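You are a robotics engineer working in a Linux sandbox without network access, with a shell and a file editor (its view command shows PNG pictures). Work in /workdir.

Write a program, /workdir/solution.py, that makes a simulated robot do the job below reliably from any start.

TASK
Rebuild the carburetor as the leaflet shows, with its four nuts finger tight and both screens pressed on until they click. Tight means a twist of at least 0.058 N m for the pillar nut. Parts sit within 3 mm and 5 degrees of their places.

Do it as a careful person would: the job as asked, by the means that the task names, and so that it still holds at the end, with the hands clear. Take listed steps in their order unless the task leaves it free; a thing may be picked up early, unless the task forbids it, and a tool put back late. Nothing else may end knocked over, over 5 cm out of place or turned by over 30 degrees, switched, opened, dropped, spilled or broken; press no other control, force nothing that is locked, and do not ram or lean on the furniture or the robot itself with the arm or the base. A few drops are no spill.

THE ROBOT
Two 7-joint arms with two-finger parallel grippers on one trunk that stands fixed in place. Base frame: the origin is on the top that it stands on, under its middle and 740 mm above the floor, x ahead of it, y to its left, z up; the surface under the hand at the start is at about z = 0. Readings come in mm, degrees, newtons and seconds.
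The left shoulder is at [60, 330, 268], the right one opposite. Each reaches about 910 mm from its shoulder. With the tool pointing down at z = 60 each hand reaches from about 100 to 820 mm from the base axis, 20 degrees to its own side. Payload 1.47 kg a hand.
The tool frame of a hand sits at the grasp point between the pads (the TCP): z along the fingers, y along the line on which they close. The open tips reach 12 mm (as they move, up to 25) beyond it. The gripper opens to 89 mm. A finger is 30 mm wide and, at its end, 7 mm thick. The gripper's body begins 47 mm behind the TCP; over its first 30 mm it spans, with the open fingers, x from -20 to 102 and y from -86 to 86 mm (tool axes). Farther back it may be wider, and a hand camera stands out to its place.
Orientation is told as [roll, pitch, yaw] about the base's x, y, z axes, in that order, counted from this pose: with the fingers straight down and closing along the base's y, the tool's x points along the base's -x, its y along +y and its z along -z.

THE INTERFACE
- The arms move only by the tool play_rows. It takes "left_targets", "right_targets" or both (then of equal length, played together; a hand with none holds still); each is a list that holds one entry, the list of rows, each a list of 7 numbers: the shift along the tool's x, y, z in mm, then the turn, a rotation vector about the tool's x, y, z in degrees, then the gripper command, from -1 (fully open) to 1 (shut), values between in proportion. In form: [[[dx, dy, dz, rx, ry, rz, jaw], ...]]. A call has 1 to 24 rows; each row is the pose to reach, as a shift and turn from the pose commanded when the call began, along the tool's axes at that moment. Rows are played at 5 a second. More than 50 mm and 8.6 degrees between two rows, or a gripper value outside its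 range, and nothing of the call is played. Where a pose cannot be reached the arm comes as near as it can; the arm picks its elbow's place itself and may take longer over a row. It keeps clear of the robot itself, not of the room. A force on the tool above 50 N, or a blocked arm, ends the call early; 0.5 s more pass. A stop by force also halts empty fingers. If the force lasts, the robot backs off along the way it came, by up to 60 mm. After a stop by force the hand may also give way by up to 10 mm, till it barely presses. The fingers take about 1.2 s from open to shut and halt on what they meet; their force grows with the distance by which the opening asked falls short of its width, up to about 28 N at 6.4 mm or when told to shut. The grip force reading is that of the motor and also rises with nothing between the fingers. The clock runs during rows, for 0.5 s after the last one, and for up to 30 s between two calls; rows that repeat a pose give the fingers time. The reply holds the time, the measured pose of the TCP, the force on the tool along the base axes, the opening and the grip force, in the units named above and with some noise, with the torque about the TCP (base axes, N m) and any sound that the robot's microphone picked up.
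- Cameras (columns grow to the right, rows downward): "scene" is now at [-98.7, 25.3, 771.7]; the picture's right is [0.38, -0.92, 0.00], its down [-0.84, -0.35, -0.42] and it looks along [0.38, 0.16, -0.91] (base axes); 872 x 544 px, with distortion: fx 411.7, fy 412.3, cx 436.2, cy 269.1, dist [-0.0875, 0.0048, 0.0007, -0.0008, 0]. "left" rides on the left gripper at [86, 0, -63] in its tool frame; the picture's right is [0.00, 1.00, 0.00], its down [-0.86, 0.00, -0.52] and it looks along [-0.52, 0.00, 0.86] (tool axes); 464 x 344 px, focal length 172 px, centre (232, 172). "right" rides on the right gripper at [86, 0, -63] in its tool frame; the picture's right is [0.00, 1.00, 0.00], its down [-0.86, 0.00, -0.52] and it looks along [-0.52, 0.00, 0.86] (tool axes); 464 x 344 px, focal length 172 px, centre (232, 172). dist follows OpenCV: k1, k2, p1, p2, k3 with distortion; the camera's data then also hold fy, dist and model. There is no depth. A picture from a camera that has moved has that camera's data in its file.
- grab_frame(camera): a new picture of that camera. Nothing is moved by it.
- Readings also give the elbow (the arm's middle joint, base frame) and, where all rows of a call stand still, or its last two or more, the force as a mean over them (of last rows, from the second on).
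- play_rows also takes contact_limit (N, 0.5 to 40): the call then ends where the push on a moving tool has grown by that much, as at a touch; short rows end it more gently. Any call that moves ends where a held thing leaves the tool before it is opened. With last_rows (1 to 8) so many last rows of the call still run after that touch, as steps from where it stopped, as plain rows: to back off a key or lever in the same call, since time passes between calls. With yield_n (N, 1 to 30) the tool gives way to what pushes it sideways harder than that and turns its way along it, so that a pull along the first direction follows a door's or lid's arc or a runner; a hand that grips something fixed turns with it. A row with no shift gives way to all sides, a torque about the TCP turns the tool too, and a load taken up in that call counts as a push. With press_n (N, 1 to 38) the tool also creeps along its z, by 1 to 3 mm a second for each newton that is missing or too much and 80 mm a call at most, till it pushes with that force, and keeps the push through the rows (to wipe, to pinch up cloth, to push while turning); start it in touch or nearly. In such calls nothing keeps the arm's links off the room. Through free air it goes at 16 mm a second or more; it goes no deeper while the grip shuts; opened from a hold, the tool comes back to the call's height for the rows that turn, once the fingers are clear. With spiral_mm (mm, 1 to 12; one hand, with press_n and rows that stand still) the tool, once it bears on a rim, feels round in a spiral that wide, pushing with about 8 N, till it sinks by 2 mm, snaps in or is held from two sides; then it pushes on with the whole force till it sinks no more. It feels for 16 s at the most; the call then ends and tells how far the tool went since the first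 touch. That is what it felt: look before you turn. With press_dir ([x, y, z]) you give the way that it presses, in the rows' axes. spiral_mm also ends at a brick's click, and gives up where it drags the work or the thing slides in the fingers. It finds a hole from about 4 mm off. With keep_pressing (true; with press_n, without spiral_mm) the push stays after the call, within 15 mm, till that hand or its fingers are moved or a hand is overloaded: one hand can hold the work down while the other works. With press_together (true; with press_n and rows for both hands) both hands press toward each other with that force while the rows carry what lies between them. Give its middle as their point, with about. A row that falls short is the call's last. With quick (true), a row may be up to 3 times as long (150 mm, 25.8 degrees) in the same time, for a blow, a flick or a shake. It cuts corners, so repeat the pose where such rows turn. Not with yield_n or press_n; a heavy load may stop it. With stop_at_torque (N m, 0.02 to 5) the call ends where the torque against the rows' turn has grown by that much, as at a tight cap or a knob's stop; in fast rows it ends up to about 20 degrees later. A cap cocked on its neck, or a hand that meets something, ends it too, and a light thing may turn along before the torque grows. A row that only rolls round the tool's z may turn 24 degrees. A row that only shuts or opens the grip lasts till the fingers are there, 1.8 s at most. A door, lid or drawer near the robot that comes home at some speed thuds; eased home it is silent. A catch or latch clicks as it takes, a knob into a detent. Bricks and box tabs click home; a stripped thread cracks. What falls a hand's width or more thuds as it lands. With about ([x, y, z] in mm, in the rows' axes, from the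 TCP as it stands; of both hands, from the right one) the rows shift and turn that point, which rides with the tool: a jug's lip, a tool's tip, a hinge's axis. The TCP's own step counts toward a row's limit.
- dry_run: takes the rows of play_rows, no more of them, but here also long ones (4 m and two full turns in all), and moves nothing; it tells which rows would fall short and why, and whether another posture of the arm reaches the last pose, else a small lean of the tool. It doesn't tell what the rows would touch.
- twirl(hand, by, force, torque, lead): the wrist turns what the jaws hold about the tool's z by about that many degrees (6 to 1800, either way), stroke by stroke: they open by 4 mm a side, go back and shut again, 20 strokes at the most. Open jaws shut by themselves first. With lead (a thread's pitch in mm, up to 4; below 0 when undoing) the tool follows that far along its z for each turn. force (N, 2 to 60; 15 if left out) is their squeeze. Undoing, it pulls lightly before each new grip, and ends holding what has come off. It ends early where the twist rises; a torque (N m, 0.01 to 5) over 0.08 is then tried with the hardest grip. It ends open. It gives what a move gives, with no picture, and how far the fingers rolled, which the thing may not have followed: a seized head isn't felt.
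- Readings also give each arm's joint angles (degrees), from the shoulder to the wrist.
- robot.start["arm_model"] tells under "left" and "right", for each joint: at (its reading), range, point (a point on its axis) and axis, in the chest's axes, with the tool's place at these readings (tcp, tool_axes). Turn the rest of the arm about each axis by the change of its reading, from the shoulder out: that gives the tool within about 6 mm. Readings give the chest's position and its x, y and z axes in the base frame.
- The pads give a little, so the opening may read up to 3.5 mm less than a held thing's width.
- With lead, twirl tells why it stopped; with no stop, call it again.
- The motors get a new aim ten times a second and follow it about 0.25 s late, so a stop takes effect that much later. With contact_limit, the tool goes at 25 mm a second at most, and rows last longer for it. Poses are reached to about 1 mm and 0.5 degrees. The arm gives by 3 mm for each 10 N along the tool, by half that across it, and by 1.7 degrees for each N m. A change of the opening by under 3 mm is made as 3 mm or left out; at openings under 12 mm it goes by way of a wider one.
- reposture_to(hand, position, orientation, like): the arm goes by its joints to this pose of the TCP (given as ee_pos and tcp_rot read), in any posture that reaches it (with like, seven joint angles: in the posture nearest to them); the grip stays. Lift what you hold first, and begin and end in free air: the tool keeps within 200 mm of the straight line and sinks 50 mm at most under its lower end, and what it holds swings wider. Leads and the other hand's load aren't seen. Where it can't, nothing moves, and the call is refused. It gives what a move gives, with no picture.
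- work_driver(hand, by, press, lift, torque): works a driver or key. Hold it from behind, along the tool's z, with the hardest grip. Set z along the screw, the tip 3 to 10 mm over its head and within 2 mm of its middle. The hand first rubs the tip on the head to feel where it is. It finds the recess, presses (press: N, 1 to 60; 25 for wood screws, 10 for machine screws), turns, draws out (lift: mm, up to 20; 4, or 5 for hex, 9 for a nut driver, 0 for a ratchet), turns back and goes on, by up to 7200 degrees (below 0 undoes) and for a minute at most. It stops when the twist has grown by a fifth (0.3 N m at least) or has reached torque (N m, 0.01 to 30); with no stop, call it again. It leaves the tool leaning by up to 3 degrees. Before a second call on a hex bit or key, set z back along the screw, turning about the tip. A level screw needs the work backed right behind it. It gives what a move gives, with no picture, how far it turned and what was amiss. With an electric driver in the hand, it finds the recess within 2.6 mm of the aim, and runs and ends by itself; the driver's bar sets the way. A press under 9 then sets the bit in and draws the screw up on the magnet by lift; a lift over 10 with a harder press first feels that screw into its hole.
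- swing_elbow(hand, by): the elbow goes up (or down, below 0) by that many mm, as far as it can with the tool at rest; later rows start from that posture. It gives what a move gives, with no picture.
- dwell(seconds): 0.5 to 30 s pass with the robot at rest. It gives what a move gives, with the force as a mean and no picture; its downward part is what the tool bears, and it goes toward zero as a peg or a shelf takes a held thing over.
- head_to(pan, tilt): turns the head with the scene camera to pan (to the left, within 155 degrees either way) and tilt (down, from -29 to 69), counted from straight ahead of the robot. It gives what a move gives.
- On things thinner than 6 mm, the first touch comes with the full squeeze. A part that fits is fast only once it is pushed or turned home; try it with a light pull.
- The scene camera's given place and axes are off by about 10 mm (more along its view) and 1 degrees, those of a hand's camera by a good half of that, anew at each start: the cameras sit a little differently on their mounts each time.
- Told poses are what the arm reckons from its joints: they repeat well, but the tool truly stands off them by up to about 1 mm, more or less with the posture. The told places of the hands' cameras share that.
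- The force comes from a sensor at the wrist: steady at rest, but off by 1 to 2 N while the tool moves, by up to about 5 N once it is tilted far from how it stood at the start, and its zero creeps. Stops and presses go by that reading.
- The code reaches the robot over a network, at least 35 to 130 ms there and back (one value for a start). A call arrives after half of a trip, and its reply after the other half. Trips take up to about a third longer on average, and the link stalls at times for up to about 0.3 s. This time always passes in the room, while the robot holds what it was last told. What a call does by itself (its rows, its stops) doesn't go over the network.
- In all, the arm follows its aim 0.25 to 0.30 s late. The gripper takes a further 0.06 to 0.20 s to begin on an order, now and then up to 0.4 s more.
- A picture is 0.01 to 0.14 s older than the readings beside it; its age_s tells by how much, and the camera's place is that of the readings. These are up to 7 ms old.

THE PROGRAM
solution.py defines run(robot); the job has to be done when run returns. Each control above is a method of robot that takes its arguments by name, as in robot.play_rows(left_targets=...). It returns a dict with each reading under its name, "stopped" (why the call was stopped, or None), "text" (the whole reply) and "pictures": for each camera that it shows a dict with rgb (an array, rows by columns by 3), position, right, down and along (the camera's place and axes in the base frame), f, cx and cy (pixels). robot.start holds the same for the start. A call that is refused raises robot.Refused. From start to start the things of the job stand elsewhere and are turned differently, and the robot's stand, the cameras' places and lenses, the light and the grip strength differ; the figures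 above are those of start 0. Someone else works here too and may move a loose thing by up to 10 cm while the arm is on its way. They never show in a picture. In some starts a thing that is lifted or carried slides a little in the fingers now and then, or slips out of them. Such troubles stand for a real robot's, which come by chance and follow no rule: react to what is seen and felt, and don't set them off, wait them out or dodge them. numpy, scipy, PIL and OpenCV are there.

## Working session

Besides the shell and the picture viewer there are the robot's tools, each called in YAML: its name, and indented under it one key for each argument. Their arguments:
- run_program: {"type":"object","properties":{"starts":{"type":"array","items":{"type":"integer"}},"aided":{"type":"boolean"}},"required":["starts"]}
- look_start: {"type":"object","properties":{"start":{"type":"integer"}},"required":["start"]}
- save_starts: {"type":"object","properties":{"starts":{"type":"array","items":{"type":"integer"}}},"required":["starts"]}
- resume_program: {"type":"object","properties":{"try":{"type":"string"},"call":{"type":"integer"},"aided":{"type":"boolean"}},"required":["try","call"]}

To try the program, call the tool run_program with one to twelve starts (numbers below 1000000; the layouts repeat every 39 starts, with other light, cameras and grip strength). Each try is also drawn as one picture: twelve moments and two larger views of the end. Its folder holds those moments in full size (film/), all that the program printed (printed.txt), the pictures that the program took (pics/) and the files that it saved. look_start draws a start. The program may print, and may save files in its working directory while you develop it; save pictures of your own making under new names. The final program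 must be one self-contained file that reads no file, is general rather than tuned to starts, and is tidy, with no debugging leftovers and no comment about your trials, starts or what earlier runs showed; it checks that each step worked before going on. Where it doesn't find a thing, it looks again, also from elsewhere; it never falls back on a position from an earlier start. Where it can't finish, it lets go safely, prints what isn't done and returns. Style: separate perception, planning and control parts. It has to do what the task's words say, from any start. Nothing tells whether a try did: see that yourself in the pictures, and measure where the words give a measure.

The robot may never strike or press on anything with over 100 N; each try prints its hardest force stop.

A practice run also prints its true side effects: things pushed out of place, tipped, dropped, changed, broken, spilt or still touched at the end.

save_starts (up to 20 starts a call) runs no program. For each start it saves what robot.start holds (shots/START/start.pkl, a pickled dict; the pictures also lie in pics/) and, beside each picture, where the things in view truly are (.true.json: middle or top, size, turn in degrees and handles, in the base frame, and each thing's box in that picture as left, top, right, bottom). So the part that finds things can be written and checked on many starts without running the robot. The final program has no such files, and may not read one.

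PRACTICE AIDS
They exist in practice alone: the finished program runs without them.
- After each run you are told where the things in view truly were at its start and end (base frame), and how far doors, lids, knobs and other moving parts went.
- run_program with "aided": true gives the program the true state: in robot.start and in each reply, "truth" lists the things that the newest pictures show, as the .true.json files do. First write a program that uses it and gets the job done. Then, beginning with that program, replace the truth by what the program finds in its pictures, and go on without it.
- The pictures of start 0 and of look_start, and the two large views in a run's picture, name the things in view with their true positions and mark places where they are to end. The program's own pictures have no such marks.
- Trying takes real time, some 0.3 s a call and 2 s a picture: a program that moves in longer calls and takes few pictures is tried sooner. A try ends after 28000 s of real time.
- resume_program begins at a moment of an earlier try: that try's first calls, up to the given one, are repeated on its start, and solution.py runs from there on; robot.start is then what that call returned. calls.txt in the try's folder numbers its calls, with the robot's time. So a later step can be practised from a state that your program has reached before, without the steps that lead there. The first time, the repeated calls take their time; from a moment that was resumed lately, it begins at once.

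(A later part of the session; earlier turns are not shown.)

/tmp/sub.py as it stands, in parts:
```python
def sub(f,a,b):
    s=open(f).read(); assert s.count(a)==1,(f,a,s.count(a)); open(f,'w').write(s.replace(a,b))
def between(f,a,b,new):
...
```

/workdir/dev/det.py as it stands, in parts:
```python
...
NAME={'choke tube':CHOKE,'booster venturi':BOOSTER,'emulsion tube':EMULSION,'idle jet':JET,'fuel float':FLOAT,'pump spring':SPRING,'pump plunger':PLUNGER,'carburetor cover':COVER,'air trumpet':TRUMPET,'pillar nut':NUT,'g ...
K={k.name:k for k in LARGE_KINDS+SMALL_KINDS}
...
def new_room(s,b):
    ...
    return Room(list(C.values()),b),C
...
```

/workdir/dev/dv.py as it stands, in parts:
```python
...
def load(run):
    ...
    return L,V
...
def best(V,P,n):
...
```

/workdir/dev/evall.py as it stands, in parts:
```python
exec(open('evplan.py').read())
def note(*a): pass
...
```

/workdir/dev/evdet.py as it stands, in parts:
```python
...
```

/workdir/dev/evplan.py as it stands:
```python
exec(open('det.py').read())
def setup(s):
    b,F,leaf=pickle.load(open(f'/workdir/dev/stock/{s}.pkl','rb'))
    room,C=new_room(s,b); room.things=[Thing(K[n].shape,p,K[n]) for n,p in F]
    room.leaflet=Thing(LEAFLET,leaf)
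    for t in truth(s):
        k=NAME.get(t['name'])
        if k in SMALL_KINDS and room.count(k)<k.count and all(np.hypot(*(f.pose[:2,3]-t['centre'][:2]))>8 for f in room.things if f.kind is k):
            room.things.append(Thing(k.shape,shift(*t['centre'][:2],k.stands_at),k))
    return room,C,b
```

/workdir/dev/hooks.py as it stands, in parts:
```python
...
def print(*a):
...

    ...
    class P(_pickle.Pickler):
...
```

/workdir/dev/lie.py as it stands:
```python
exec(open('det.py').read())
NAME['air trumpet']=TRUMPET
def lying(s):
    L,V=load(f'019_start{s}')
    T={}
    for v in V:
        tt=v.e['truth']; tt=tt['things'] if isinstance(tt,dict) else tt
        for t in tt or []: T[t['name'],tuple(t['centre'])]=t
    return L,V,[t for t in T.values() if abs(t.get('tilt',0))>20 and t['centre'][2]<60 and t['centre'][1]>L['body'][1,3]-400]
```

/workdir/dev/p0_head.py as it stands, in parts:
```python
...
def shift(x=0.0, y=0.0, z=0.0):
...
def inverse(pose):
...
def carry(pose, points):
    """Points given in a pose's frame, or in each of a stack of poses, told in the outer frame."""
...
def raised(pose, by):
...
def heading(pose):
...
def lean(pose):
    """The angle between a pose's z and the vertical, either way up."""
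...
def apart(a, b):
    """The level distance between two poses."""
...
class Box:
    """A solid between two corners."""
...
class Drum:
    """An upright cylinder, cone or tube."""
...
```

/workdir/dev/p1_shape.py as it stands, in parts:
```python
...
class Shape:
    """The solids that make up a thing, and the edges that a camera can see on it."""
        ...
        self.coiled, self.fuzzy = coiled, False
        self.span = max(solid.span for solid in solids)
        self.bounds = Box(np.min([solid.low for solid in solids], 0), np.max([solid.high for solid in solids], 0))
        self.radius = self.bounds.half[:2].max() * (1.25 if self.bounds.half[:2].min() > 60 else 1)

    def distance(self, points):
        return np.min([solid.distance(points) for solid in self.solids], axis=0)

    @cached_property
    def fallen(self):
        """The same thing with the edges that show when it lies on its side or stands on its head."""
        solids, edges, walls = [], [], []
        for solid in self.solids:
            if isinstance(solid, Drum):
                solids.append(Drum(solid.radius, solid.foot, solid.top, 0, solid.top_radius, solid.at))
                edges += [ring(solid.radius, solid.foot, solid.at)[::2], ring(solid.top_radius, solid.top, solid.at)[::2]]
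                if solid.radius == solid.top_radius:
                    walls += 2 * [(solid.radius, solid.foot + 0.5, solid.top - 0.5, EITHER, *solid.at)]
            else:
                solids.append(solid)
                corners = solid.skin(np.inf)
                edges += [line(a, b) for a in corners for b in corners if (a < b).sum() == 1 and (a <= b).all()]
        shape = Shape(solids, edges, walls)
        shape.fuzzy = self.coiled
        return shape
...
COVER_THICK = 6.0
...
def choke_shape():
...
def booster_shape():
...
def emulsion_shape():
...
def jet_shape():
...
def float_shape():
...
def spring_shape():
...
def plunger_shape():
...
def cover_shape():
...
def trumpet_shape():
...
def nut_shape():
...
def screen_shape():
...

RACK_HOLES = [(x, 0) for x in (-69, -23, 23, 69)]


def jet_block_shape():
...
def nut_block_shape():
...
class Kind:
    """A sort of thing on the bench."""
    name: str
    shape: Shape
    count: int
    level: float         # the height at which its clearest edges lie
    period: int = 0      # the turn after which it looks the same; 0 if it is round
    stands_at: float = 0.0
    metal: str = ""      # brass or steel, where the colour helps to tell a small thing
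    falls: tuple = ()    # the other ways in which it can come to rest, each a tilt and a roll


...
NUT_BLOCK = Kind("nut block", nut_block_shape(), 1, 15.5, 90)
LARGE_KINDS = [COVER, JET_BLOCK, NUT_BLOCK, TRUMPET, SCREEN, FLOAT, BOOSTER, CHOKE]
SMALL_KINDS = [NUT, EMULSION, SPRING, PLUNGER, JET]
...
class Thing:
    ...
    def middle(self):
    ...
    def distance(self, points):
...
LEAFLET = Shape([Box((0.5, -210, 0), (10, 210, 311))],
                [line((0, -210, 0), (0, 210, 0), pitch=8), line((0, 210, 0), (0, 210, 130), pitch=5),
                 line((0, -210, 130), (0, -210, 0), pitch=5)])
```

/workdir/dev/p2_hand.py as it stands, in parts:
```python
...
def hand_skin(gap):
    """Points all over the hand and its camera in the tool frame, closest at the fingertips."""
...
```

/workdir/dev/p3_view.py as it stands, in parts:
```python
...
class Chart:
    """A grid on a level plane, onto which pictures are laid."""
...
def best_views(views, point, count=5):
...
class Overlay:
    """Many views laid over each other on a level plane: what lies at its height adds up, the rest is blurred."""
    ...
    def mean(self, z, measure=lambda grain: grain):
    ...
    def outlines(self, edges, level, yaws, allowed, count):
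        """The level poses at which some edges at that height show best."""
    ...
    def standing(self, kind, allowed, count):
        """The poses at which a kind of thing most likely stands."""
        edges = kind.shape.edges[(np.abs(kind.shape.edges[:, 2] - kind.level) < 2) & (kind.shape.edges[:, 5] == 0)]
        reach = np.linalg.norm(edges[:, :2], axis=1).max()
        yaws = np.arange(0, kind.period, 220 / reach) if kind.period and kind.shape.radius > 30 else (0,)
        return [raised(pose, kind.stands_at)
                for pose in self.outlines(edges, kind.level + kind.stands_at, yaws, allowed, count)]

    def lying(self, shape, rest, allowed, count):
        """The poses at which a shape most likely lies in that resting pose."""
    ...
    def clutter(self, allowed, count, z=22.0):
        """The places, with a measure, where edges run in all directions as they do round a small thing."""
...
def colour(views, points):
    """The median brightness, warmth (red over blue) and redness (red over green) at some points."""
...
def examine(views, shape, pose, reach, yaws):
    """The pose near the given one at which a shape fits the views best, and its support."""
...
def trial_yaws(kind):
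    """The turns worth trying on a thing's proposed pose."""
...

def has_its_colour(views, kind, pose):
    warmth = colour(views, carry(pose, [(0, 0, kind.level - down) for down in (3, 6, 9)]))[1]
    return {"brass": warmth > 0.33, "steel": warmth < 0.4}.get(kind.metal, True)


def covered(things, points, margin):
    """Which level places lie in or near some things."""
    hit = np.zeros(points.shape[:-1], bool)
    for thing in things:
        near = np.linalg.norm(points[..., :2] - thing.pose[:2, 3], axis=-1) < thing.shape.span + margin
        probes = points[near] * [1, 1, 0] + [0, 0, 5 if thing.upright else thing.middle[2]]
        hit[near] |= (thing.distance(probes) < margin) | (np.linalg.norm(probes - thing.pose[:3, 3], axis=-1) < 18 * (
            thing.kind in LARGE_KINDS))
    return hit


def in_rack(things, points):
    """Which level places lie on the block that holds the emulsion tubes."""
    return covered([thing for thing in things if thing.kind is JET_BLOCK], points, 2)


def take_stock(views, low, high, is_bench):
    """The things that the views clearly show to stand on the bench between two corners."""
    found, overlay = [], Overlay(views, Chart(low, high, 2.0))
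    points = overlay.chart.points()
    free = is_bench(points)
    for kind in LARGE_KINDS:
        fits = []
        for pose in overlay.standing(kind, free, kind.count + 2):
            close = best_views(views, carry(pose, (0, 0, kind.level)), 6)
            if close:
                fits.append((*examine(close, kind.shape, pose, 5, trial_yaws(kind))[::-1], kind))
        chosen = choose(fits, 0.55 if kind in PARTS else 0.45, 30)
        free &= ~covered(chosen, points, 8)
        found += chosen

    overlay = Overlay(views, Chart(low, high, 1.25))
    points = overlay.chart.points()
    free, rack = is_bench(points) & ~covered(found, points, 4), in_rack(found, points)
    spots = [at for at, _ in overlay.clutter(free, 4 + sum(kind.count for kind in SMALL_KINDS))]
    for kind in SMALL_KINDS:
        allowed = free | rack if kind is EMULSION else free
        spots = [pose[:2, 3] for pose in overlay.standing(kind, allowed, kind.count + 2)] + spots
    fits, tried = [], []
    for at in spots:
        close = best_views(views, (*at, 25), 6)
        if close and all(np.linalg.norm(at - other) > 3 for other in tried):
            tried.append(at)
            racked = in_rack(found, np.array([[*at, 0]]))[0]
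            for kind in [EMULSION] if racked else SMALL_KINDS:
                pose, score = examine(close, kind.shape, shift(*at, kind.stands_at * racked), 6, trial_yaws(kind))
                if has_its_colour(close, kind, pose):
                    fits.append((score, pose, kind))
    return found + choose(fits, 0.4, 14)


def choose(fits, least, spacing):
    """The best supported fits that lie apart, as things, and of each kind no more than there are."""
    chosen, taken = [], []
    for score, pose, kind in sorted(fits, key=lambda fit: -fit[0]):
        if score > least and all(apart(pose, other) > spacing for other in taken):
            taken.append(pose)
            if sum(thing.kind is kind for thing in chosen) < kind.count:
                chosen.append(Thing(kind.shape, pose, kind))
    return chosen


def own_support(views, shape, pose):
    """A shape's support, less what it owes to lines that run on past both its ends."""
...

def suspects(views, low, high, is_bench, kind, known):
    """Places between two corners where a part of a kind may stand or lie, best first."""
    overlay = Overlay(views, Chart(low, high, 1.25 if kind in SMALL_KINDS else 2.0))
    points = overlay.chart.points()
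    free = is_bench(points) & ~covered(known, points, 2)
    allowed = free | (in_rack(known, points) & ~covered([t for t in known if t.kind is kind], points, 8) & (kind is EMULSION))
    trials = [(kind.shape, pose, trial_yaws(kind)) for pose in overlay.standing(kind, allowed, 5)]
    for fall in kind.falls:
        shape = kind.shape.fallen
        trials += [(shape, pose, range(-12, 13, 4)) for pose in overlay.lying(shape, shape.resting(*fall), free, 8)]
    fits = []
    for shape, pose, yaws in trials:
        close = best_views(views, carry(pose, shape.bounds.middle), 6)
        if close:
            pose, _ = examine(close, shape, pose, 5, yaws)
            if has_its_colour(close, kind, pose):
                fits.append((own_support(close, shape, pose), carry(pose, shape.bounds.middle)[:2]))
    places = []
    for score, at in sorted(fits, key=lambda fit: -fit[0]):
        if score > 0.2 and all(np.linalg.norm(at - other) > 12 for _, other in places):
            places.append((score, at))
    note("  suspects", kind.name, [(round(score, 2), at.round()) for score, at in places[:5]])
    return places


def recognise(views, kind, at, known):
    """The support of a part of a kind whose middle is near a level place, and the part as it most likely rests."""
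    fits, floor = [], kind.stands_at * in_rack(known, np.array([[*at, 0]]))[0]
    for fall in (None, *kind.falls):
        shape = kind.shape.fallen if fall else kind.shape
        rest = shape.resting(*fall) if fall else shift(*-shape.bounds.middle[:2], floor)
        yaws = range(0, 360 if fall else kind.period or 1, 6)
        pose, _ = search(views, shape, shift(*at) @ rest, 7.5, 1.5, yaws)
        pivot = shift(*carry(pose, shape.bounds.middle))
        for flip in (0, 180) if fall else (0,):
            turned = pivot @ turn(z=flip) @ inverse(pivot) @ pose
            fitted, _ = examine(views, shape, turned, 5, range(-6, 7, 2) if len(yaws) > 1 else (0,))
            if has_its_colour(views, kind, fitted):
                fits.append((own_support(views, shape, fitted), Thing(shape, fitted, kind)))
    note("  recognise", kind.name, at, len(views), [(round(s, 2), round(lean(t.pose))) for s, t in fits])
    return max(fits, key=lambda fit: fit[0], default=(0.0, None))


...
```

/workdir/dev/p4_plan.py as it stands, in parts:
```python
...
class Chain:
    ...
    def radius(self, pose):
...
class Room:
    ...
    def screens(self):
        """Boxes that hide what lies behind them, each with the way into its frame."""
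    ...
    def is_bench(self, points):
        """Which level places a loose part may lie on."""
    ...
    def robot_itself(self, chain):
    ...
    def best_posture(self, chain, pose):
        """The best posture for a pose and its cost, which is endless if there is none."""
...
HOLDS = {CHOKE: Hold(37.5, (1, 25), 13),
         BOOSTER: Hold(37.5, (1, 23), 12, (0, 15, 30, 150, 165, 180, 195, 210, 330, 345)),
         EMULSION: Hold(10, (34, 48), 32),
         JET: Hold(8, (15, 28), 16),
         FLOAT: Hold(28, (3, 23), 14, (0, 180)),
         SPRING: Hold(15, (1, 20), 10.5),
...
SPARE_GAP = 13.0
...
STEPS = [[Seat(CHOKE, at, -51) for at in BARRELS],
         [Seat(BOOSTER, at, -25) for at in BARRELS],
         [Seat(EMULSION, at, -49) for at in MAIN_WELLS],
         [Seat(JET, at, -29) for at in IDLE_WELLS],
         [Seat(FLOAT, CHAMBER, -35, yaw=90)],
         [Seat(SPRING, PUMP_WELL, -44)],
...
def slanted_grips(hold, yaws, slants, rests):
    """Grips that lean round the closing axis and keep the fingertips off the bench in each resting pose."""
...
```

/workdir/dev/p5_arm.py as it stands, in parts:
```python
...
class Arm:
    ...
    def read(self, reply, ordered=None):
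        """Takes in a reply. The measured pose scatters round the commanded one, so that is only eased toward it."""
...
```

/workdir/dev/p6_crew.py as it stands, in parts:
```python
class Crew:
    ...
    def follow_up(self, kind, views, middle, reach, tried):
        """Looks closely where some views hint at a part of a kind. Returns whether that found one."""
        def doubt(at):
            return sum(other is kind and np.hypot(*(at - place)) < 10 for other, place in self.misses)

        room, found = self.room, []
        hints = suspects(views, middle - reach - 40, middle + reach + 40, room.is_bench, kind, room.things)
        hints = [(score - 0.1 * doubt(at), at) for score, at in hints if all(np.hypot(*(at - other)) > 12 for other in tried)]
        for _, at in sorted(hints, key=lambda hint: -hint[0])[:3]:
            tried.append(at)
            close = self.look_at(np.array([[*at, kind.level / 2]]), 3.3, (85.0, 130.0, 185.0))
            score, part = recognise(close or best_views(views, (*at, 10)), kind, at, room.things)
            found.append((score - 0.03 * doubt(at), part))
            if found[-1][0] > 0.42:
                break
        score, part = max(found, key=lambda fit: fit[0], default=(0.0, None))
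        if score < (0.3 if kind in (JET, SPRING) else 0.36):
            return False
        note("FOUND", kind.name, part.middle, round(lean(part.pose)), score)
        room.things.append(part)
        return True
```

```bash
cd /workdir/dev; cat > /tmp/a.py <<'E'
exec(open('sub.py').read())
between('p1_shape.py','''    stands_at: float = 0.0''','LARGE_KINDS = ','''    colours: Box = None  # the range of its brightness, warmth and redness, where that helps to tell it
    falls: tuple = ()    # the other ways in which it can come to rest, each a tilt and a roll


BRASS = Box((-1.6, 0.33, -0.05), (0.5, 1.0, 0.4))
STEEL = Box((-1.3, -0.35, -0.2), (0.6, 0.42, 0.2))
BLACK = Box((-3.0, -0.2, -0.1), (-0.7, 0.32, 0.16))
ON_SIDE, ON_HEAD = (90, 0), (180, 0)
CHOKE = Kind("choke tube", choke_shape(), 2, 25.5, 0, BLACK, (ON_SIDE,))
BOOSTER = Kind("booster venturi", booster_shape(), 2, 23.5, 180, BRASS, ((90, 90), (90, 45), (90, 135), ON_HEAD))
EMULSION = Kind("emulsion tube", emulsion_shape(), 2, 47.6, 0, BRASS, (ON_SIDE,))
JET = Kind("idle jet", jet_shape(), 2, 27.5, 0, STEEL, (ON_SIDE,))
FLOAT = Kind("float", float_shape(), 1, 25.0, 180, BLACK, ((90, 90), ON_HEAD))
SPRING = Kind("pump spring", spring_shape(), 1, 19.2, 0, STEEL, (ON_SIDE,))
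PLUNGER = Kind("pump plunger", plunger_shape(), 1, 35.3, 0, BRASS, ((96, 0),))
COVER = Kind("cover", cover_shape(), 1, COVER_THICK, 360)
TRUMPET = Kind("trumpet", trumpet_shape(), 2, 35.3, 180, None, ((90, 90), ON_HEAD))
NUT = Kind("pillar nut", nut_shape(), 4, 46.0, 60, STEEL, ((91.5, 30),))
SCREEN = Kind("screen", screen_shape(), 2, 12.0)
JET_BLOCK = Kind("jet block", jet_block_shape(), 1, 21.5, 180)
NUT_BLOCK = Kind("nut block", nut_block_shape(), 1, 15.5, 90)
''')
sub('p1_shape.py','''    @cached_property
    def fallen(self):''','''    @cached_property
    def core(self):
        """Points spread through the inside."""
        ticks = np.linspace(-0.9, 0.9, 9)
        grid = self.bounds.middle + self.bounds.half * np.stack(np.meshgrid(ticks, ticks, ticks), -1).reshape(-1, 3)
        return grid[self.distance(grid) < -0.5]

    @cached_property
    def fallen(self):''')
sub('p1_shape.py','''RACK_HOLES = [(x, 0) for x in (-69, -23, 23, 69)]
''','''RACK_HOLES = [(x, 0) for x in (-69, -23, 23, 69)]
RACK_FLOOR = 4.0
''')
sub('p3_view.py','''        return [raised(pose, kind.stands_at)
                for pose in self.outlines(edges, kind.level + kind.stands_at, yaws, allowed, count)]''','''        return self.outlines(edges, kind.level, yaws, allowed, count)''')
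between('p3_view.py','def has_its_colour','def covered','''def has_its_colour(views, kind, pose):
    return kind.colours is None or kind.colours.distance(colour(views, carry(pose, kind.shape.core))) <= 0


''')
between('p3_view.py','def in_rack','def take_stock','''def in_rack(views, known):
    """The emulsion tubes, beside the known ones, that the views show in the holes of their block."""
    fits = []
    for hole in (thing.pose @ shift(*at, RACK_FLOOR) for thing in known if thing.kind is JET_BLOCK for at in RACK_HOLES):
        close = best_views(views, carry(hole, (0, 0, 30)), 6)
        if close and all(apart(hole, thing.pose) > 8 for thing in known):
            fits.append((*examine(close, EMULSION.shape, hole, 2, (0,))[::-1], EMULSION))
    return choose(fits, 0.2, 14)


''')
between('p3_view.py','''    overlay = Overlay(views, Chart(low, high, 1.25))''','def choose','''    found += in_rack(views, found)
    kinds = [kind for kind in SMALL_KINDS if sum(thing.kind is kind for thing in found) < kind.count]
    overlay = Overlay(views, Chart(low, high, 1.25))
    points = overlay.chart.points()
    free = is_bench(points) & ~covered(found, points, 4)
    spots = [pose[:2, 3] for kind in kinds[::-1] for pose in overlay.standing(kind, free, kind.count + 2)]
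    spots += [at for at, _ in overlay.clutter(free, 4 + sum(kind.count for kind in kinds))]
    fits, tried = [], []
    for at in spots:
        close = best_views(views, (*at, 25), 6)
        if close and all(np.linalg.norm(at - other) > 3 for other in tried):
            tried.append(at)
            for kind in kinds:
                pose, score = examine(close, kind.shape, shift(*at), 6, trial_yaws(kind))
                if has_its_colour(close, kind, pose):
                    fits.append((score, pose, kind))
    return found + choose(fits, 0.4, 14)


''')
sub('p3_view.py','''    allowed = free | (in_rack(known, points) & ~covered([t for t in known if t.kind is kind], points, 8) & (kind is EMULSION))
    trials = [(kind.shape, pose, trial_yaws(kind)) for pose in overlay.standing(kind, allowed, 5)]''','''    trials = [(kind.shape, pose, trial_yaws(kind)) for pose in overlay.standing(kind, free, 5)]''')
sub('p3_view.py','''    fits, floor = [], kind.stands_at * in_rack(known, np.array([[*at, 0]]))[0]
''','''    fits = []
''')
sub('p3_view.py','shift(*-shape.bounds.middle[:2], floor)','shift(*-shape.bounds.middle[:2])')
sub('p3_view.py','''            if has_its_colour(views, kind, fitted):
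                fits.append((own_support(views, shape, fitted), Thing(shape, fitted, kind)))''','''            if has_its_colour(views, kind, fitted) and has_room(shape, fitted, known):
                fits.append((own_support(views, shape, fitted), Thing(shape, fitted, kind)))''')
sub('p3_view.py','''            if has_its_colour(close, kind, pose):
                fits.append((own_support(''','''            if has_its_colour(close, kind, pose) and has_room(shape, pose, known):
                fits.append((own_support(''')
sub('p3_view.py','def suspects(','''def has_room(shape, pose, known):
    """Whether a shape can be at a pose without lying inside some known things."""
    core = carry(pose, shape.core)
    return all((thing.distance(core) < -2).mean() < 0.05 for thing in known)


def suspects(''')
sub('p6_crew.py','''        room, found = self.room, []
        hints = suspects(views, middle - reach - 40, middle + reach + 40, room.is_bench, kind, room.things)''','''        room, found = self.room, []
        if kind is EMULSION and (racked := in_rack(views, room.things)):
            room.things.append(racked[0])
            return True
        known = [room.body, room.leaflet, *room.things]
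        hints = suspects(views, middle - reach - 40, middle + reach + 40, room.is_bench, kind, known)''')
sub('p6_crew.py','kind, at, room.things)\n','kind, at, known)\n')
sub('evplan.py',',k.stands_at)',',4*(k is EMULSION))')
E
python3 - < /tmp/a.py
cat > evlie.py <<'E'
exec(open('lie.py').read())
def note(*a): pass
for s in (eval(sys.argv[1]) if len(sys.argv)>1 else (4,12,7,15)):
    L,V,TT=lying(s); b=L['body']; room,C=new_room(s,b); room.leaflet=Thing(LEAFLET,pickle.load(open(f'stock/{s}.pkl','rb'))[2])
    for v in V: v.white=L['whites'][v.side]; v.screens+=room.screens()
    near=[v for v in V if v.e['role']=='near']; far=[v for v in V if v.e['role']=='far']
    known=[room.body,room.leaflet]+[Thing(K[n].shape,p,K[n]) for n,p in pickle.load(open(f'/workdir/runs/019_start{s}/known.pkl','rb'))]
    T={}
    for v in V:
        tt=v.e['truth']; tt=tt['things'] if isinstance(tt,dict) else tt
        for t in tt or []: T[t['name'],tuple(t['centre'])]=t
    for t in TT:
        k=NAME[t['name']]; P=np.array(t['centre'],float); t0=time.time()
        others=[Thing(Shape([Drum(max(o['size'])/2-1,0,20)]),shift(*o['centre'][:2])) for o in T.values() if o is not T[t['name'],tuple(t['centre'])] and o['name'] in NAME and 'cover' not in o['name'] and np.linalg.norm(o['centre'][:2]-P[:2])>max(o['size'])/2+5]
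        S=suspects(far,P[:2]-200,P[:2]+200,room.is_bench,k,known+others)
        print(s,t['name'],P[:2],f'{time.time()-t0:.1f}s',[(round(float(sc),2),round(float(np.linalg.norm(at-P[:2])))) for sc,at in S[:5]],end=' ')
        W=best(near,P,3)
        if W:
            sc,th=recognise(W,k,P[:2]+2,known)
            if th: print('=>',round(sc,2),(th.middle-P).round(1),round(lean(th.pose)),colour(W,carry(th.pose,k.shape.core)),end='')
        print(flush=True)
E
(python3 evlie.py "(4,12)" > /tmp/o1 2>&1 & python3 evlie.py "(7,15)" > /tmp/o2 2>&1; wait); cat /tmp/o1 /tmp/o2; (python3 evdet.py "range(0,10)" > /tmp/o1 2>&1 & python3 evdet.py "range(10,20)" > /tmp/o2 2>&1; wait); cat /tmp/o1 /tmp/o2 | cut -c1-200
```

```text
4 emulsion tube [ 382. -225.] 2.0s [(0.66, 1)] => 0.67 [-0.5  0.4  1.3] 90 [-0.29  0.57  0.17]
4 idle jet [ 311. -246.] 2.0s [(0.39, 1), (0.36, 258), (0.27, 108), (0.2, 133)] => 0.41 [ 0.6  0.5 -0.2] 90 [-0.06  0.    0.  ]
4 idle jet [ 452. -287.] 2.1s [(0.41, 1), (0.22, 135), (0.21, 78), (0.21, 65), (0.2, 142)] => 0.36 [ 0.1 -0.5 -0.7] 90 [-0.08  0.02  0.01]
4 pump spring [ 243. -169.] 1.8s [(0.42, 0), (0.3, 160), (0.3, 19), (0.29, 159), (0.24, 229)] => 0.47 [ 1.3  0.7 -1.2] 90 [-0.33 -0.01  0.  ]
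4 air trumpet [389. 432.] 4.8s [(0.38, 230), (0.38, 104), (0.26, 195), (0.25, 103), (0.24, 177)] => 0.4 [ 0.9  1.5 -0.3] 90 [-0.87  0.92  0.86]
12 idle jet [379.  31.] 2.2s [(0.38, 1), (0.27, 143), (0.27, 184), (0.26, 152), (0.24, 183)] => 0.28 [ 1.9 -2.6  0.1] 90 [-0.65 -0.11 -0.05]
12 fuel float [343. -74.] 3.3s [(0.57, 1), (0.34, 12), (0.26, 184)] => 0.53 [ 2.2 -0.9 -0. ] 90 [-0.98 -0.02 -0.01]
12 pump spring [ 51. -35.] 1.9s [(0.36, 3), (0.33, 19), (0.31, 131), (0.3, 162), (0.25, 197)] => 0.52 [-3.5  1.7 -1.3] 90 [-0.48  0.06  0.03]
12 idle jet [417. 388.] 2.2s [(0.49, 1), (0.31, 193), (0.31, 161), (0.28, 218), (0.27, 205)] 
7 booster venturi [466. 342.] 6.2s [(0.35, 4), (0.22, 52)] => 0.56 [-0.  -0.  -0.5] 90 [-0.74  0.64  0.13]
7 idle jet [430. 147.] 2.1s [(0.53, 0), (0.33, 210)] => 0.44 [-0.3 -1.2 -0.5] 90 [-0.45  0.03  0.01]
7 idle jet [ 355. -351.] 1.8s [(0.42, 1), (0.31, 208), (0.28, 118)] => 0.37 [ 0.   0.3 -0.3] 90 [-0.04 -0.02 -0.  ]
7 pump spring [ 362. -378.] 1.6s [(0.4, 3), (0.21, 40), (0.21, 69)] => 0.63 [-0.4 -1.4 -1.6] 90 [-0.26 -0.01 -0.  ]
7 pump plunger [ 387. -326.] 1.8s [(0.46, 1), (0.22, 155)] => 0.63 [ 0.5 -0.1  0.8] 84 [-0.4   0.6   0.18]
15 emulsion tube [451. 275.] 2.0s [(0.6, 1), (0.22, 152)] => 0.65 [-0.5  0.7 -0.2] 90 [-0.36  0.64  0.18]
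15 idle jet [464.  98.] 2.0s [(0.4, 1), (0.3, 132), (0.28, 153), (0.26, 96), (0.25, 90)] => 0.41 [ 0.   0.3 -0.2] 90 [-0.13  0.03  0.01]
15 fuel float [365. 848.] 2.1s [(0.6, 1)] => 0.54 [ 1.7  0.4 -0.4] 90 [-0.96  0.02  0.01]
15 pump spring [365. 103.] 1.8s [(0.43, 3), (0.33, 124), (0.31, 111), (0.3, 110), (0.3, 141)] => 0.55 [-0.  -0.8 -1.2] 90 [-0.2   0.01  0.  ]
15 pump plunger [258. 741.] 1.7s [(0.45, 1)] => 0.6 [-0.4  0.6 -0.1] 84 [-0.32  0.61  0.16]
0 18s BAD [('pump spring', [127.0, -155.0], 99.0)] MISS {'pump spring': 1} leaflet [ 240.23  -46.48 -115.01] 2.2
1 22s BAD [] MISS {} leaflet [ 240.39  -56.22 -112.73] 1.4
2 23s BAD [] MISS {} leaflet [ 242.45  -12.34 -113.32] 0.9
3 23s BAD [('idle jet', [158.0, -163.0], 159.5)] MISS {'idle jet': 1} leaflet [ 245.87    6.48 -113.65] 0.5
4 21s BAD [('pump spring', [277.0, -132.0], 99.0)] MISS {'pump spring': 1} leaflet [ 234.87   -0.32 -113.04] 0.2
5 22s BAD [('booster venturi', [479.0, 94.0], 2.5), ('trumpet', [545.0, 417.0], 3.8), ('pillar nut', [171.0, 360.0], 73.4)] MISS {'pillar nut': 1} leaflet [ 222.89    9.3  -115.53] 2.0
6 22s BAD [] MISS {} leaflet [ 230.32  -16.92 -112.24] 0.5
7 21s BAD [('pump spring', [500.0, -293.0], 99.0)] MISS {'pump spring': 1} leaflet [ 236.67    7.45 -113.05] 0.6
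8 22s BAD [('pump spring', [214.0, 107.0], 99.0)] MISS {'pump spring': 1} leaflet [ 233.84    0.42 -113.11] -0.1
9 21s BAD [('pump spring', [160.0, -150.0], 99.0)] MISS {'pump spring': 1} leaflet [ 234.25    0.7  -112.76] 0.0
10 18s BAD [('idle jet', [574.0, -240.0], 337.0)] MISS {'idle jet': 1} leaflet [ 246.26    7.22 -113.13] 0.8
11 20s BAD [] MISS {} leaflet [ 230.92   11.5  -112.74] 0.2
12 22s BAD [] MISS {} leaflet [ 233.84   -0.61 -113.84] 0.0
13 23s BAD [] MISS {} leaflet [ 249.95  -11.18 -113.97] -0.1
14 23s BAD [] MISS {} leaflet [ 233.61    0.82 -113.52] -0.1
15 20s BAD [] MISS {} leaflet [ 241.28   -1.6  -113.89] 0.0
16 20s BAD [] MISS {} leaflet [ 238.45   44.43 -112.62] 2.1
17 19s BAD [] MISS {} leaflet [ 234.18    7.02 -112.89] 0.0
18 22s BAD [('idle jet', [245.0, 322.0], 241.9)] MISS {'idle jet': 1} leaflet [ 228.05   43.4  -113.77] -0.1
19 22s BAD [] MISS {} leaflet [ 240.47   20.6  -113.39] 0.7
```

```bash
cd /workdir/dev; sed -i 's/(0.6, 0.42, 0.2))/(0.6, 0.5, 0.2))/' p1_shape.py; (python3 evall.py "range(0,10)" > /tmp/o1 2>&1 & python3 evall.py "range(10,20)" > /tmp/o2 2>&1; wait); cat /tmp/o1 /tmp/o2
```

```text
Still running in the background as job /tmp/bash_jobs.1000/b039f961ffb8 (pid 6263).
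```

```bash
cat /tmp/o1 /tmp/o2; cat /tmp/bash_jobs.1000/b039f961ffb8/rc 2>/dev/null; ps aux | grep evall | grep -v grep | head; grep -n "^STEEL" /workdir/dev/p1_shape.py
```

```text
0 [255.  75.] ['choke tube:aside(5,lean15)', 'booster venturi:8', 'booster venturi:aside(5,lean28)', 'emulsion tube:10', 'emulsion tube:11', 'idle jet:8', 'idle jet:13', 'float:aside(3,lean28)', 'float:7', 'pump spring:aside(2,lean15)', 'trumpet:aside(2,lean15)', 'pillar nut:aside(2,lean40)', 'pillar nut:aside(1,lean15)']
1 [254.  25.] ['choke tube:aside(4,lean15)', 'choke tube:aside(2,lean15)', 'emulsion tube:10', 'emulsion tube:11', 'idle jet:8', 'idle jet:aside(2,lean28)', 'idle jet:10', 'float:STUCK@[383.  37.]', 'pump plunger:aside(1,lean15)', 'trumpet:7', 'pillar nut:aside(2,lean28)', 'pillar nut:aside(2,lean28)', 'screen:aside(3,lean28)']
2 [305.  25.] ['choke tube:aside(2,lean40)', 'emulsion tube:10', 'emulsion tube:11', 'idle jet:8', 'idle jet:10', 'float:7', 'cover:9', 'trumpet:aside(2,lean28)', 'pillar nut:aside(2,lean15)']
3 [305.  25.] ['emulsion tube:10', 'emulsion tube:11', 'idle jet:13', 'idle jet:aside(1,lean15)', 'idle jet:10', 'float:7', 'cover:aside(5,lean15)', 'pillar nut:aside(1,lean15)']
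4 [305.  25.] ['booster venturi:7', 'emulsion tube:10', 'emulsion tube:11', 'idle jet:8', 'idle jet:aside(1,lean15)', 'idle jet:10', 'float:7', 'pillar nut:aside(2,lean28)', 'pillar nut:aside(1,lean15)', 'pillar nut:aside(2,lean40)', 'pillar nut:aside(1,lean28)']
5 [305.  75.] ['choke tube:aside(2,lean28)', 'booster venturi:8', 'emulsion tube:10', 'emulsion tube:11', 'idle jet:8', 'idle jet:aside(2,lean28)', 'idle jet:10', 'float:7', 'pump plunger:8', 'pillar nut:aside(2,lean28)', 'pillar nut:aside(2,lean40)']
6 [255. 275.] ['booster venturi:aside(3,lean15)', 'emulsion tube:10', 'emulsion tube:12', 'idle jet:9', 'idle jet:12', 'float:aside(5,lean15)', 'float:7', 'cover:aside(7,lean28)']
7 [255. -25.] ['choke tube:aside(2,lean15)', 'booster venturi:aside(4,lean15)', 'emulsion tube:10', 'emulsion tube:11', 'idle jet:9', 'idle jet:aside(2,lean15)', 'idle jet:10', 'float:aside(6,lean15)', 'float:7', 'trumpet:aside(1,lean15)', 'pillar nut:aside(3,lean40)']
8 [305. 125.] ['choke tube:aside(2,lean15)', 'booster venturi:aside(2,lean15)', 'emulsion tube:10', 'emulsion tube:11', 'idle jet:8', 'idle jet:10', 'float:aside(2,lean15)', 'float:7', 'pump spring:aside(2,lean15)', 'pillar nut:aside(5,lean40)', 'screen:aside(4,lean15)']
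9 [255. -25.] ['choke tube:aside(2,lean28)', 'booster venturi:7', 'booster venturi:aside(2,lean15)', 'emulsion tube:10', 'emulsion tube:11', 'idle jet:aside(2,lean28)', 'idle jet:8', 'idle jet:aside(2,lean28)', 'idle jet:10', 'float:7', 'pump spring:8', 'pump plunger:8', 'trumpet:aside(2,lean28)']
10 [305.  25.] ['emulsion tube:10', 'emulsion tube:11', 'idle jet:9', 'idle jet:aside(4,lean28)', 'idle jet:10', 'float:STUCK@[ 553. -340.]', 'trumpet:aside(2,lean28)']
11 [305. 425.] ['choke tube:8', 'booster venturi:8', 'booster venturi:STUCK@[162. 296.]', 'emulsion tube:10', 'emulsion tube:11', 'idle jet:10', 'idle jet:13', 'float:aside(2,lean28)', 'float:7', 'screen:8', 'screen:aside(2,lean15)']
12 [305. 225.] ['choke tube:aside(2,lean15)', 'emulsion tube:10', 'emulsion tube:11', 'idle jet:8', 'idle jet:aside(2,lean15)', 'idle jet:10', 'float:7', 'trumpet:aside(3,lean28)', 'pillar nut:aside(2,lean28)']
13 [305.  26.] ['choke tube:8', 'booster venturi:STUCK@[415. -18.]', 'emulsion tube:10', 'emulsion tube:11', 'idle jet:9', 'idle jet:aside(2,lean15)', 'idle jet:10', 'float:10', 'pump spring:6', 'pillar nut:11', 'pillar nut:aside(2,lean28)']
14 [305. 224.] ['booster venturi:6', 'emulsion tube:10', 'emulsion tube:11', 'idle jet:8', 'idle jet:aside(5,lean28)', 'idle jet:10', 'float:8', 'pump spring:aside(1,lean15)', 'pump plunger:6', 'cover:aside(4,lean28)']
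15 [304. 425.] ['booster venturi:aside(3,lean40)', 'emulsion tube:10', 'emulsion tube:11', 'idle jet:8', 'idle jet:aside(2,lean15)', 'idle jet:10', 'float:11', 'pump spring:13', 'trumpet:6']
16 [305. 325.] ['choke tube:10', 'choke tube:aside(1,lean15)', 'booster venturi:aside(2,lean15)', 'emulsion tube:10', 'emulsion tube:11', 'idle jet:8', 'idle jet:STUCK@[522. 106.]', 'float:9', 'pillar nut:aside(1,lean15)', 'screen:STUCK@[172. 315.]']
17 [305. 325.] ['choke tube:aside(2,lean28)', 'emulsion tube:10', 'emulsion tube:11', 'idle jet:8', 'idle jet:10', 'float:7', 'screen:aside(2,lean15)', 'screen:aside(4,lean40)']
18 [305. 325.] ['choke tube:aside(2,lean28)', 'booster venturi:aside(3,lean15)', 'emulsion tube:10', 'emulsion tube:11', 'idle jet:8', 'idle jet:STUCK@[245. 322.]', 'float:8', 'pump spring:10']
19 [306.  75.] ['choke tube:7', 'booster venturi:aside(2,lean15)', 'emulsion tube:10', 'emulsion tube:11', 'idle jet:9', 'idle jet:aside(2,lean15)', 'idle jet:10', 'float:7', 'pump spring:aside(1,lean15)', 'pump plunger:aside(1,lean15)', 'cover:aside(6,lean28)', 'trumpet:aside(2,lean28)']
0
218:STEEL = Box((-1.3, -0.35, -0.2), (0.6, 0.5, 0.2))
```

```bash
cd /workdir/dev
cat > diag.py <<'E'
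exec(open('evplan.py').read())
from collections import Counter
ORDER=[st[0].kind for st in STEPS]
def case(s,kind,at):
    room,C,b=setup(s)
    part=min((t for t in room.things if t.kind is kind),key=lambda t:np.hypot(*(t.pose[:2,3]-at)))
    room.things=[t for t in room.things if t is part or t.kind not in ORDER[:ORDER.index(kind)+1]]
    for st in STEPS[:ORDER.index(kind)]:
        for seat in st: room.things.append(Thing(seat.kind.shape,seat.pose(b,seat.home),seat.kind))
    return room,C,b,part
def blockers(room,chain,pose,skin,part,backs=(0,40,80)):
    P=carry(np.array([pose@shift(z=-d) for d in backs]),skin).reshape(-1,3); out=[]
    if P[:,2].min()<0.6: out.append(('floor',round(P[:,2].min())))
    names={id(room.body):'body',id(room.bench):'bench',id(room.leaflet):'leaflet',id(room.pole):'pole'}
    for t in [*room.robot_itself(chain),room.body,room.bench,room.leaflet,*room.things]:
        if t is part: continue
        d=t.distance(P).min()-8*(t in room.robot_itself(chain))
        if d<0.3: out.append((names.get(id(t),t.kind.name if t.kind else 'robot'),round(d)))
    return out
CASES=[(1,FLOAT,(383,37)),(10,FLOAT,(553,-340)),(11,BOOSTER,(162,296)),(13,BOOSTER,(415,-18)),(16,JET,(522,106)),(16,SCREEN,(172,315)),(18,JET,(245,322))]
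E
cat > /tmp/a.py <<'E'
exec(open('diag.py').read())
for s,kind,at in CASES:
    room,C,b,part=case(s,kind,at); hold=HOLDS[kind]; skin=hand_skin(hold.width+SPARE_GAP)
    print('==',s,kind.name,'rel body',(inverse(b)@part.pose)[:2,3],'yaw',round(heading(part.pose)),'r',[round(c.radius(part.pose)) for c in C.values()],
      [(t.kind.name,(t.pose[:2,3]-part.pose[:2,3]).round()) for t in room.things if t is not part and apart(t.pose,part.pose)<130 and t.pose[2,3]<10])
    for sl in (0,15,-15,28,-28,40,-40,52,-52,64,-64):
        G=slanted_grips(hold,hold.yaws,(sl,),[np.eye(4)]); cnt=Counter(); free=[]; 
        for g,c in G:
            pose=part.pose@g; B=blockers(room,C['left'] if s in(11,16,18) else C['right'],pose,skin,part)
            cnt[tuple(sorted(n for n,d in B))]+=1
            if not B: free.append(min(room.best_posture(ch,pose)[1] for ch in C.values()))
        print(sl,len(G),'free',len(free),'reach',np.sort([f for f in free if f<np.inf])[:3],dict(cnt.most_common(4)))
E
time python3 - < /tmp/a.py
```

```text
== 1 float rel body [128.88  11.8 ] yaw 90 r [436, 489] [('screen', array([ 21., 113.])), ('pillar nut', array([ 50., -57.]))]
0 6 free 0 reach [] {('body',): 6}
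15 6 free 0 reach [] {('body',): 6}
-15 6 free 0 reach [] {('body',): 6}
28 6 free 0 reach [] {('body',): 6}
-28 6 free 0 reach [] {('body',): 5, ('body', 'jet block'): 1}
40 6 free 0 reach [] {('body',): 5, ('body', 'pillar nut'): 1}
-40 6 free 0 reach [] {('body', 'floor', 'screen'): 2, ('body', 'screen'): 1, ('body', 'jet block'): 1, ('body', 'floor', 'jet block'): 1}
52 4 free 0 reach [] {('body', 'pillar nut'): 2, ('body',): 2}
-52 4 free 0 reach [] {('body', 'floor', 'screen'): 2, ('body', 'floor', 'jet block'): 1, ('body', 'floor', 'jet block', 'pillar nut'): 1}
64 4 free 0 reach [] {('body', 'screen'): 2, ('body', 'jet block', 'pillar nut'): 1, ('body', 'pillar nut'): 1}
-64 4 free 0 reach [] {('body', 'floor', 'nut block', 'screen'): 2, ('body', 'floor', 'jet block', 'pillar nut'): 2}
== 10 float rel body [ 247.85 -364.54] yaw 15 r [832, 493] []
0 6 free 0 reach [] {('bench',): 6}
15 6 free 0 reach [] {('bench',): 6}
-15 6 free 0 reach [] {('bench',): 6}
28 6 free 0 reach [] {('bench',): 4, ('bench', 'floor'): 2}
-28 6 free 0 reach [] {('bench',): 4, ('bench', 'floor'): 2}
40 6 free 0 reach [] {('bench',): 6}
-40 6 free 0 reach [] {('bench', 'floor'): 4, ('bench',): 2}
52 4 free 0 reach [] {('bench',): 4}
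-52 4 free 0 reach [] {('bench', 'floor'): 4}
64 4 free 0 reach [] {('bench',): 4}
-64 4 free 0 reach [] {('bench', 'floor'): 4}
== 11 booster venturi rel body [-142.41 -128.92] yaw 47 r [108, 634] [('float', array([ -48., -107.]))]
0 30 free 0 reach [] {('robot',): 27, ('body', 'robot'): 3}
15 30 free 0 reach [] {('robot',): 30}
-15 30 free 0 reach [] {('robot',): 21, ('body',): 5, ('body', 'robot'): 4}
28 30 free 1 reach [] {('robot',): 19, ('body', 'robot'): 5, ('body',): 5, (): 1}
-28 30 free 0 reach [] {('robot',): 14, ('body',): 6, ('body', 'robot'): 4, ('float', 'robot'): 3}
40 30 free 0 reach [] {('robot',): 15, ('body',): 9, ('body', 'robot'): 6}
-40 30 free 0 reach [] {('float', 'floor', 'robot'): 6, ('floor', 'robot'): 4, ('body', 'choke tube', 'floor'): 3, ('body', 'floor', 'robot'): 3}
52 20 free 0 reach [] {('robot',): 10, ('body', 'choke tube'): 6, ('body',): 2, ('body', 'robot'): 2}
-52 20 free 0 reach [] {('float', 'floor', 'robot'): 6, ('floor', 'robot'): 4, ('body', 'choke tube', 'floor'): 3, ('body', 'floor'): 2}
64 20 free 0 reach [] {('float', 'robot'): 6, ('body', 'choke tube'): 4, ('robot',): 4, ('body', 'choke tube', 'choke tube'): 2}
-64 20 free 0 reach [] {('float', 'floor', 'robot'): 6, ('floor', 'robot'): 4, ('body', 'choke tube', 'choke tube', 'floor'): 2, ('body', 'choke tube', 'choke tube', 'floor', 'robot'): 2}
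== 13 booster venturi rel body [109.64 -44.41] yaw -89 r [497, 472] [('emulsion tube', array([ 55., -90.])), ('pump spring', array([-68., -96.])), ('idle jet', array([ 40., -37.]))]
0 30 free 0 reach [] {('body',): 30}
15 30 free 0 reach [] {('body',): 30}
-15 30 free 0 reach [] {('body',): 30}
28 30 free 0 reach [] {('body',): 28, ('body', 'choke tube'): 2}
-28 30 free 0 reach [] {('body',): 23, ('body', 'pillar nut'): 2, ('body', 'choke tube'): 2, ('body', 'emulsion tube', 'jet block'): 1}
40 30 free 0 reach [] {('body',): 26, ('body', 'choke tube'): 3, ('body', 'idle jet'): 1}
-40 30 free 0 reach [] {('body', 'floor'): 7, ('body',): 4, ('body', 'floor', 'pillar nut'): 4, ('body', 'emulsion tube', 'floor', 'jet block'): 2}
52 20 free 1 reach [0.63] {('body',): 14, ('body', 'choke tube', 'choke tube'): 2, ('emulsion tube',): 2, ('body', 'choke tube'): 1}
-52 20 free 0 reach [] {('body', 'floor'): 8, ('body', 'floor', 'pillar nut'): 4, ('emulsion tube', 'floor', 'jet block'): 3, ('body', 'choke tube', 'choke tube', 'floor'): 2}
64 20 free 0 reach [] {('body', 'pillar nut'): 4, ('body',): 3, ('body', 'choke tube'): 2, ('body', 'choke tube', 'choke tube'): 2}
-64 20 free 0 reach [] {('body', 'floor', 'pillar nut'): 4, ('body', 'choke tube', 'cover', 'floor'): 2, ('body', 'choke tube', 'choke tube', 'cover', 'floor'): 2, ('body', 'floor', 'pump spring'): 2}
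== 16 idle jet rel body [ 216.66 -219.08] yaw 0 r [513, 635] [('jet block', array([-32.,  46.]))]
0 72 free 0 reach [] {('jet block',): 66, ('jet block', 'leaflet'): 6}
15 72 free 0 reach [] {('jet block',): 72}
-15 72 free 0 reach [] {('jet block',): 61, ('jet block', 'leaflet'): 11}
28 72 free 0 reach [] {('jet block',): 63, ('jet block', 'leaflet'): 7, ('bench', 'jet block'): 1, ('bench', 'jet block', 'leaflet'): 1}
-28 72 free 0 reach [] {('jet block',): 49, ('bench', 'jet block'): 10, ('jet block', 'leaflet'): 10, ('bench', 'jet block', 'leaflet'): 3}
40 72 free 0 reach [] {('jet block',): 43, ('bench', 'jet block', 'leaflet'): 10, ('bench', 'jet block'): 9, ('jet block', 'leaflet'): 8}
-40 72 free 0 reach [] {('jet block',): 34, ('bench', 'jet block', 'leaflet'): 10, ('bench', 'jet block'): 9, ('jet block', 'leaflet'): 8}
52 72 free 0 reach [] {('jet block',): 38, ('bench', 'jet block', 'leaflet'): 9, ('jet block', 'leaflet'): 9, ('bench', 'jet block'): 8}
-52 72 free 0 reach [] {('floor', 'jet block'): 19, ('bench', 'floor', 'jet block'): 16, ('bench', 'floor', 'jet block', 'leaflet'): 9, ('floor', 'jet block', 'leaflet'): 9}
64 48 free 0 reach [] {('jet block',): 14, ('bench', 'jet block'): 14, ('bench', 'jet block', 'leaflet'): 8, ('jet block', 'leaflet'): 6}
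-64 48 free 0 reach [] {('bench', 'floor', 'jet block'): 12, ('bench', 'floor', 'jet block', 'leaflet'): 8, ('floor', 'jet block'): 8, ('floor', 'jet block', 'leaflet'): 6}
== 16 screen rel body [-132.62   -9.93] yaw 0 r [114, 655] []
0 72 free 0 reach [] {('body', 'cover', 'robot'): 30, ('robot',): 29, ('body', 'cover', 'pillar nut', 'robot'): 8, ('cover', 'robot'): 4}
15 72 free 0 reach [] {('robot',): 24, ('body', 'cover', 'robot'): 23, ('body', 'cover', 'robot', 'trumpet'): 6, ('body', 'cover', 'pillar nut', 'robot'): 6}
-15 72 free 0 reach [] {('robot',): 33, ('body', 'cover', 'robot'): 11, ('body', 'booster venturi', 'choke tube', 'cover', 'pillar nut', 'trumpet'): 5, ('body', 'cover', 'robot', 'trumpet'): 4}
28 48 free 0 reach [] {('robot',): 22, ('body', 'cover', 'pillar nut', 'robot', 'trumpet'): 12, ('body', 'cover', 'pillar nut', 'pillar nut', 'robot', 'trumpet', 'trumpet'): 7, ('body', 'cover', 'robot'): 3}
-28 48 free 0 reach [] {('robot',): 22, ('body', 'cover', 'pillar nut', 'robot', 'trumpet'): 8, ('body', 'cover', 'robot'): 3, ('body', 'booster venturi', 'choke tube', 'cover', 'emulsion tube', 'emulsion tube', 'idle jet', 'idle jet', 'pillar nut', 'pillar nut', 'trumpet', 'trumpet'): 2}
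40 48 free 0 reach [] {('robot',): 22, ('body', 'cover', 'robot'): 4, ('body', 'cover', 'pillar nut', 'robot', 'trumpet'): 3, ('body', 'booster venturi', 'cover', 'idle jet', 'idle jet', 'pillar nut', 'trumpet'): 2}
-40 48 free 0 reach [] {('floor', 'robot'): 22, ('body', 'cover', 'floor', 'robot'): 4, ('body', 'cover', 'floor', 'pillar nut', 'robot', 'trumpet'): 3, ('body', 'booster venturi', 'booster venturi', 'choke tube', 'cover', 'emulsion tube', 'emulsion tube', 'float', 'floor', 'idle jet', 'idle jet', 'pillar nut', 'pillar nut', 'pillar nut', 'pillar nut', 'trumpet', 'trumpet'): 2}
52 48 free 0 reach [] {('robot',): 26, ('body', 'booster venturi', 'choke tube', 'cover', 'idle jet', 'pillar nut', 'trumpet'): 2, ('body', 'booster venturi', 'choke tube', 'cover', 'idle jet', 'idle jet', 'pillar nut', 'pillar nut', 'trumpet'): 2, ('body', 'booster venturi', 'booster venturi', 'choke tube', 'choke tube', 'cover', 'emulsion tube', 'emulsion tube', 'idle jet', 'idle jet', 'pillar nut', 'pump plunger', 'trumpet', 'trumpet'): 2}
-52 48 free 0 reach [] {('floor', 'robot'): 26, ('body', 'booster venturi', 'choke tube', 'cover', 'floor', 'idle jet', 'idle jet', 'pillar nut', 'trumpet'): 2, ('body', 'cover', 'floor', 'robot'): 2, ('body', 'booster venturi', 'choke tube', 'cover', 'floor', 'idle jet', 'pillar nut', 'trumpet'): 2}
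64 48 free 0 reach [] {('robot',): 26, ('body',): 2, ('body', 'choke tube'): 2, ('body', 'booster venturi', 'choke tube', 'cover', 'trumpet'): 2}
-64 48 free 0 reach [] {('floor', 'robot'): 26, ('body', 'booster venturi', 'booster venturi', 'choke tube', 'choke tube', 'cover', 'emulsion tube', 'float', 'floor', 'idle jet', 'idle jet', 'pillar nut', 'pillar nut', 'trumpet', 'trumpet'): 2, ('body', 'booster venturi', 'booster venturi', 'choke tube', 'choke tube', 'cover', 'emulsion tube', 'emulsion tube', 'float', 'floor', 'idle jet', 'idle jet', 'pillar nut', 'trumpet', 'trumpet'): 2, ('body', 'booster venturi', 'choke tube', 'cover', 'floor', 'pillar nut', 'trumpet'): 2}
== 18 idle jet rel body [-59.7   -3.06] yaw 0 r [185, 678] []
0 72 free 0 reach [] {('body', 'booster venturi', 'choke tube'): 31, ('body',): 14, ('body', 'booster venturi', 'booster venturi', 'choke tube', 'choke tube'): 13, ('body', 'booster venturi', 'booster venturi', 'choke tube'): 5}
15 72 free 0 reach [] {('body', 'booster venturi', 'choke tube'): 17, ('body', 'booster venturi', 'booster venturi', 'choke tube'): 15, ('body', 'booster venturi'): 7, ('body', 'booster venturi', 'booster venturi', 'choke tube', 'emulsion tube'): 6}
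-15 72 free 0 reach [] {('body', 'booster venturi', 'choke tube'): 23, ('body', 'robot'): 11, ('body', 'booster venturi', 'booster venturi', 'choke tube', 'choke tube', 'emulsion tube'): 6, ('body', 'booster venturi', 'booster venturi', 'choke tube', 'choke tube', 'emulsion tube', 'emulsion tube'): 6}
28 72 free 0 reach [] {('body', 'booster venturi', 'choke tube'): 22, ('body', 'booster venturi', 'booster venturi', 'choke tube', 'choke tube', 'emulsion tube', 'emulsion tube'): 16, ('body', 'robot'): 15, ('body',): 7}
-28 72 free 0 reach [] {('body', 'booster venturi', 'choke tube'): 22, ('body', 'booster venturi', 'booster venturi', 'choke tube', 'choke tube', 'emulsion tube', 'emulsion tube'): 19, ('robot',): 9, ('body',): 7}
40 72 free 0 reach [] {('body', 'booster venturi', 'choke tube'): 17, ('body', 'robot'): 14, ('body', 'booster venturi', 'booster venturi', 'choke tube', 'choke tube', 'emulsion tube', 'emulsion tube'): 14, ('body',): 12}
-40 72 free 1 reach [] {('body', 'booster venturi', 'choke tube'): 15, ('body', 'booster venturi', 'booster venturi', 'choke tube', 'choke tube', 'emulsion tube', 'emulsion tube'): 11, ('robot',): 11, ('body', 'booster venturi', 'choke tube', 'emulsion tube'): 7}
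52 72 free 1 reach [6.45] {('body', 'booster venturi', 'choke tube'): 12, ('robot',): 10, ('body',): 10, ('body', 'booster venturi', 'booster venturi', 'choke tube', 'choke tube', 'emulsion tube', 'emulsion tube'): 10}
-52 72 free 0 reach [] {('body', 'booster venturi', 'choke tube', 'floor'): 9, ('floor', 'robot'): 9, ('body', 'booster venturi', 'booster venturi', 'choke tube', 'choke tube', 'emulsion tube', 'emulsion tube', 'floor'): 8, ('body', 'booster venturi', 'choke tube', 'emulsion tube', 'floor'): 7}
64 48 free 0 reach [] {('body',): 8, ('body', 'booster venturi', 'choke tube'): 7, ('robot',): 6, ('body', 'robot'): 6}
-64 48 free 0 reach [] {('floor', 'robot'): 6, ('body', 'floor'): 6, ('body', 'booster venturi', 'choke tube', 'emulsion tube', 'floor'): 5, ('body', 'booster venturi', 'choke tube', 'floor', 'screen'): 4}
real	0m55.552s
user	0m55.222s
sys	0m0.209s
```

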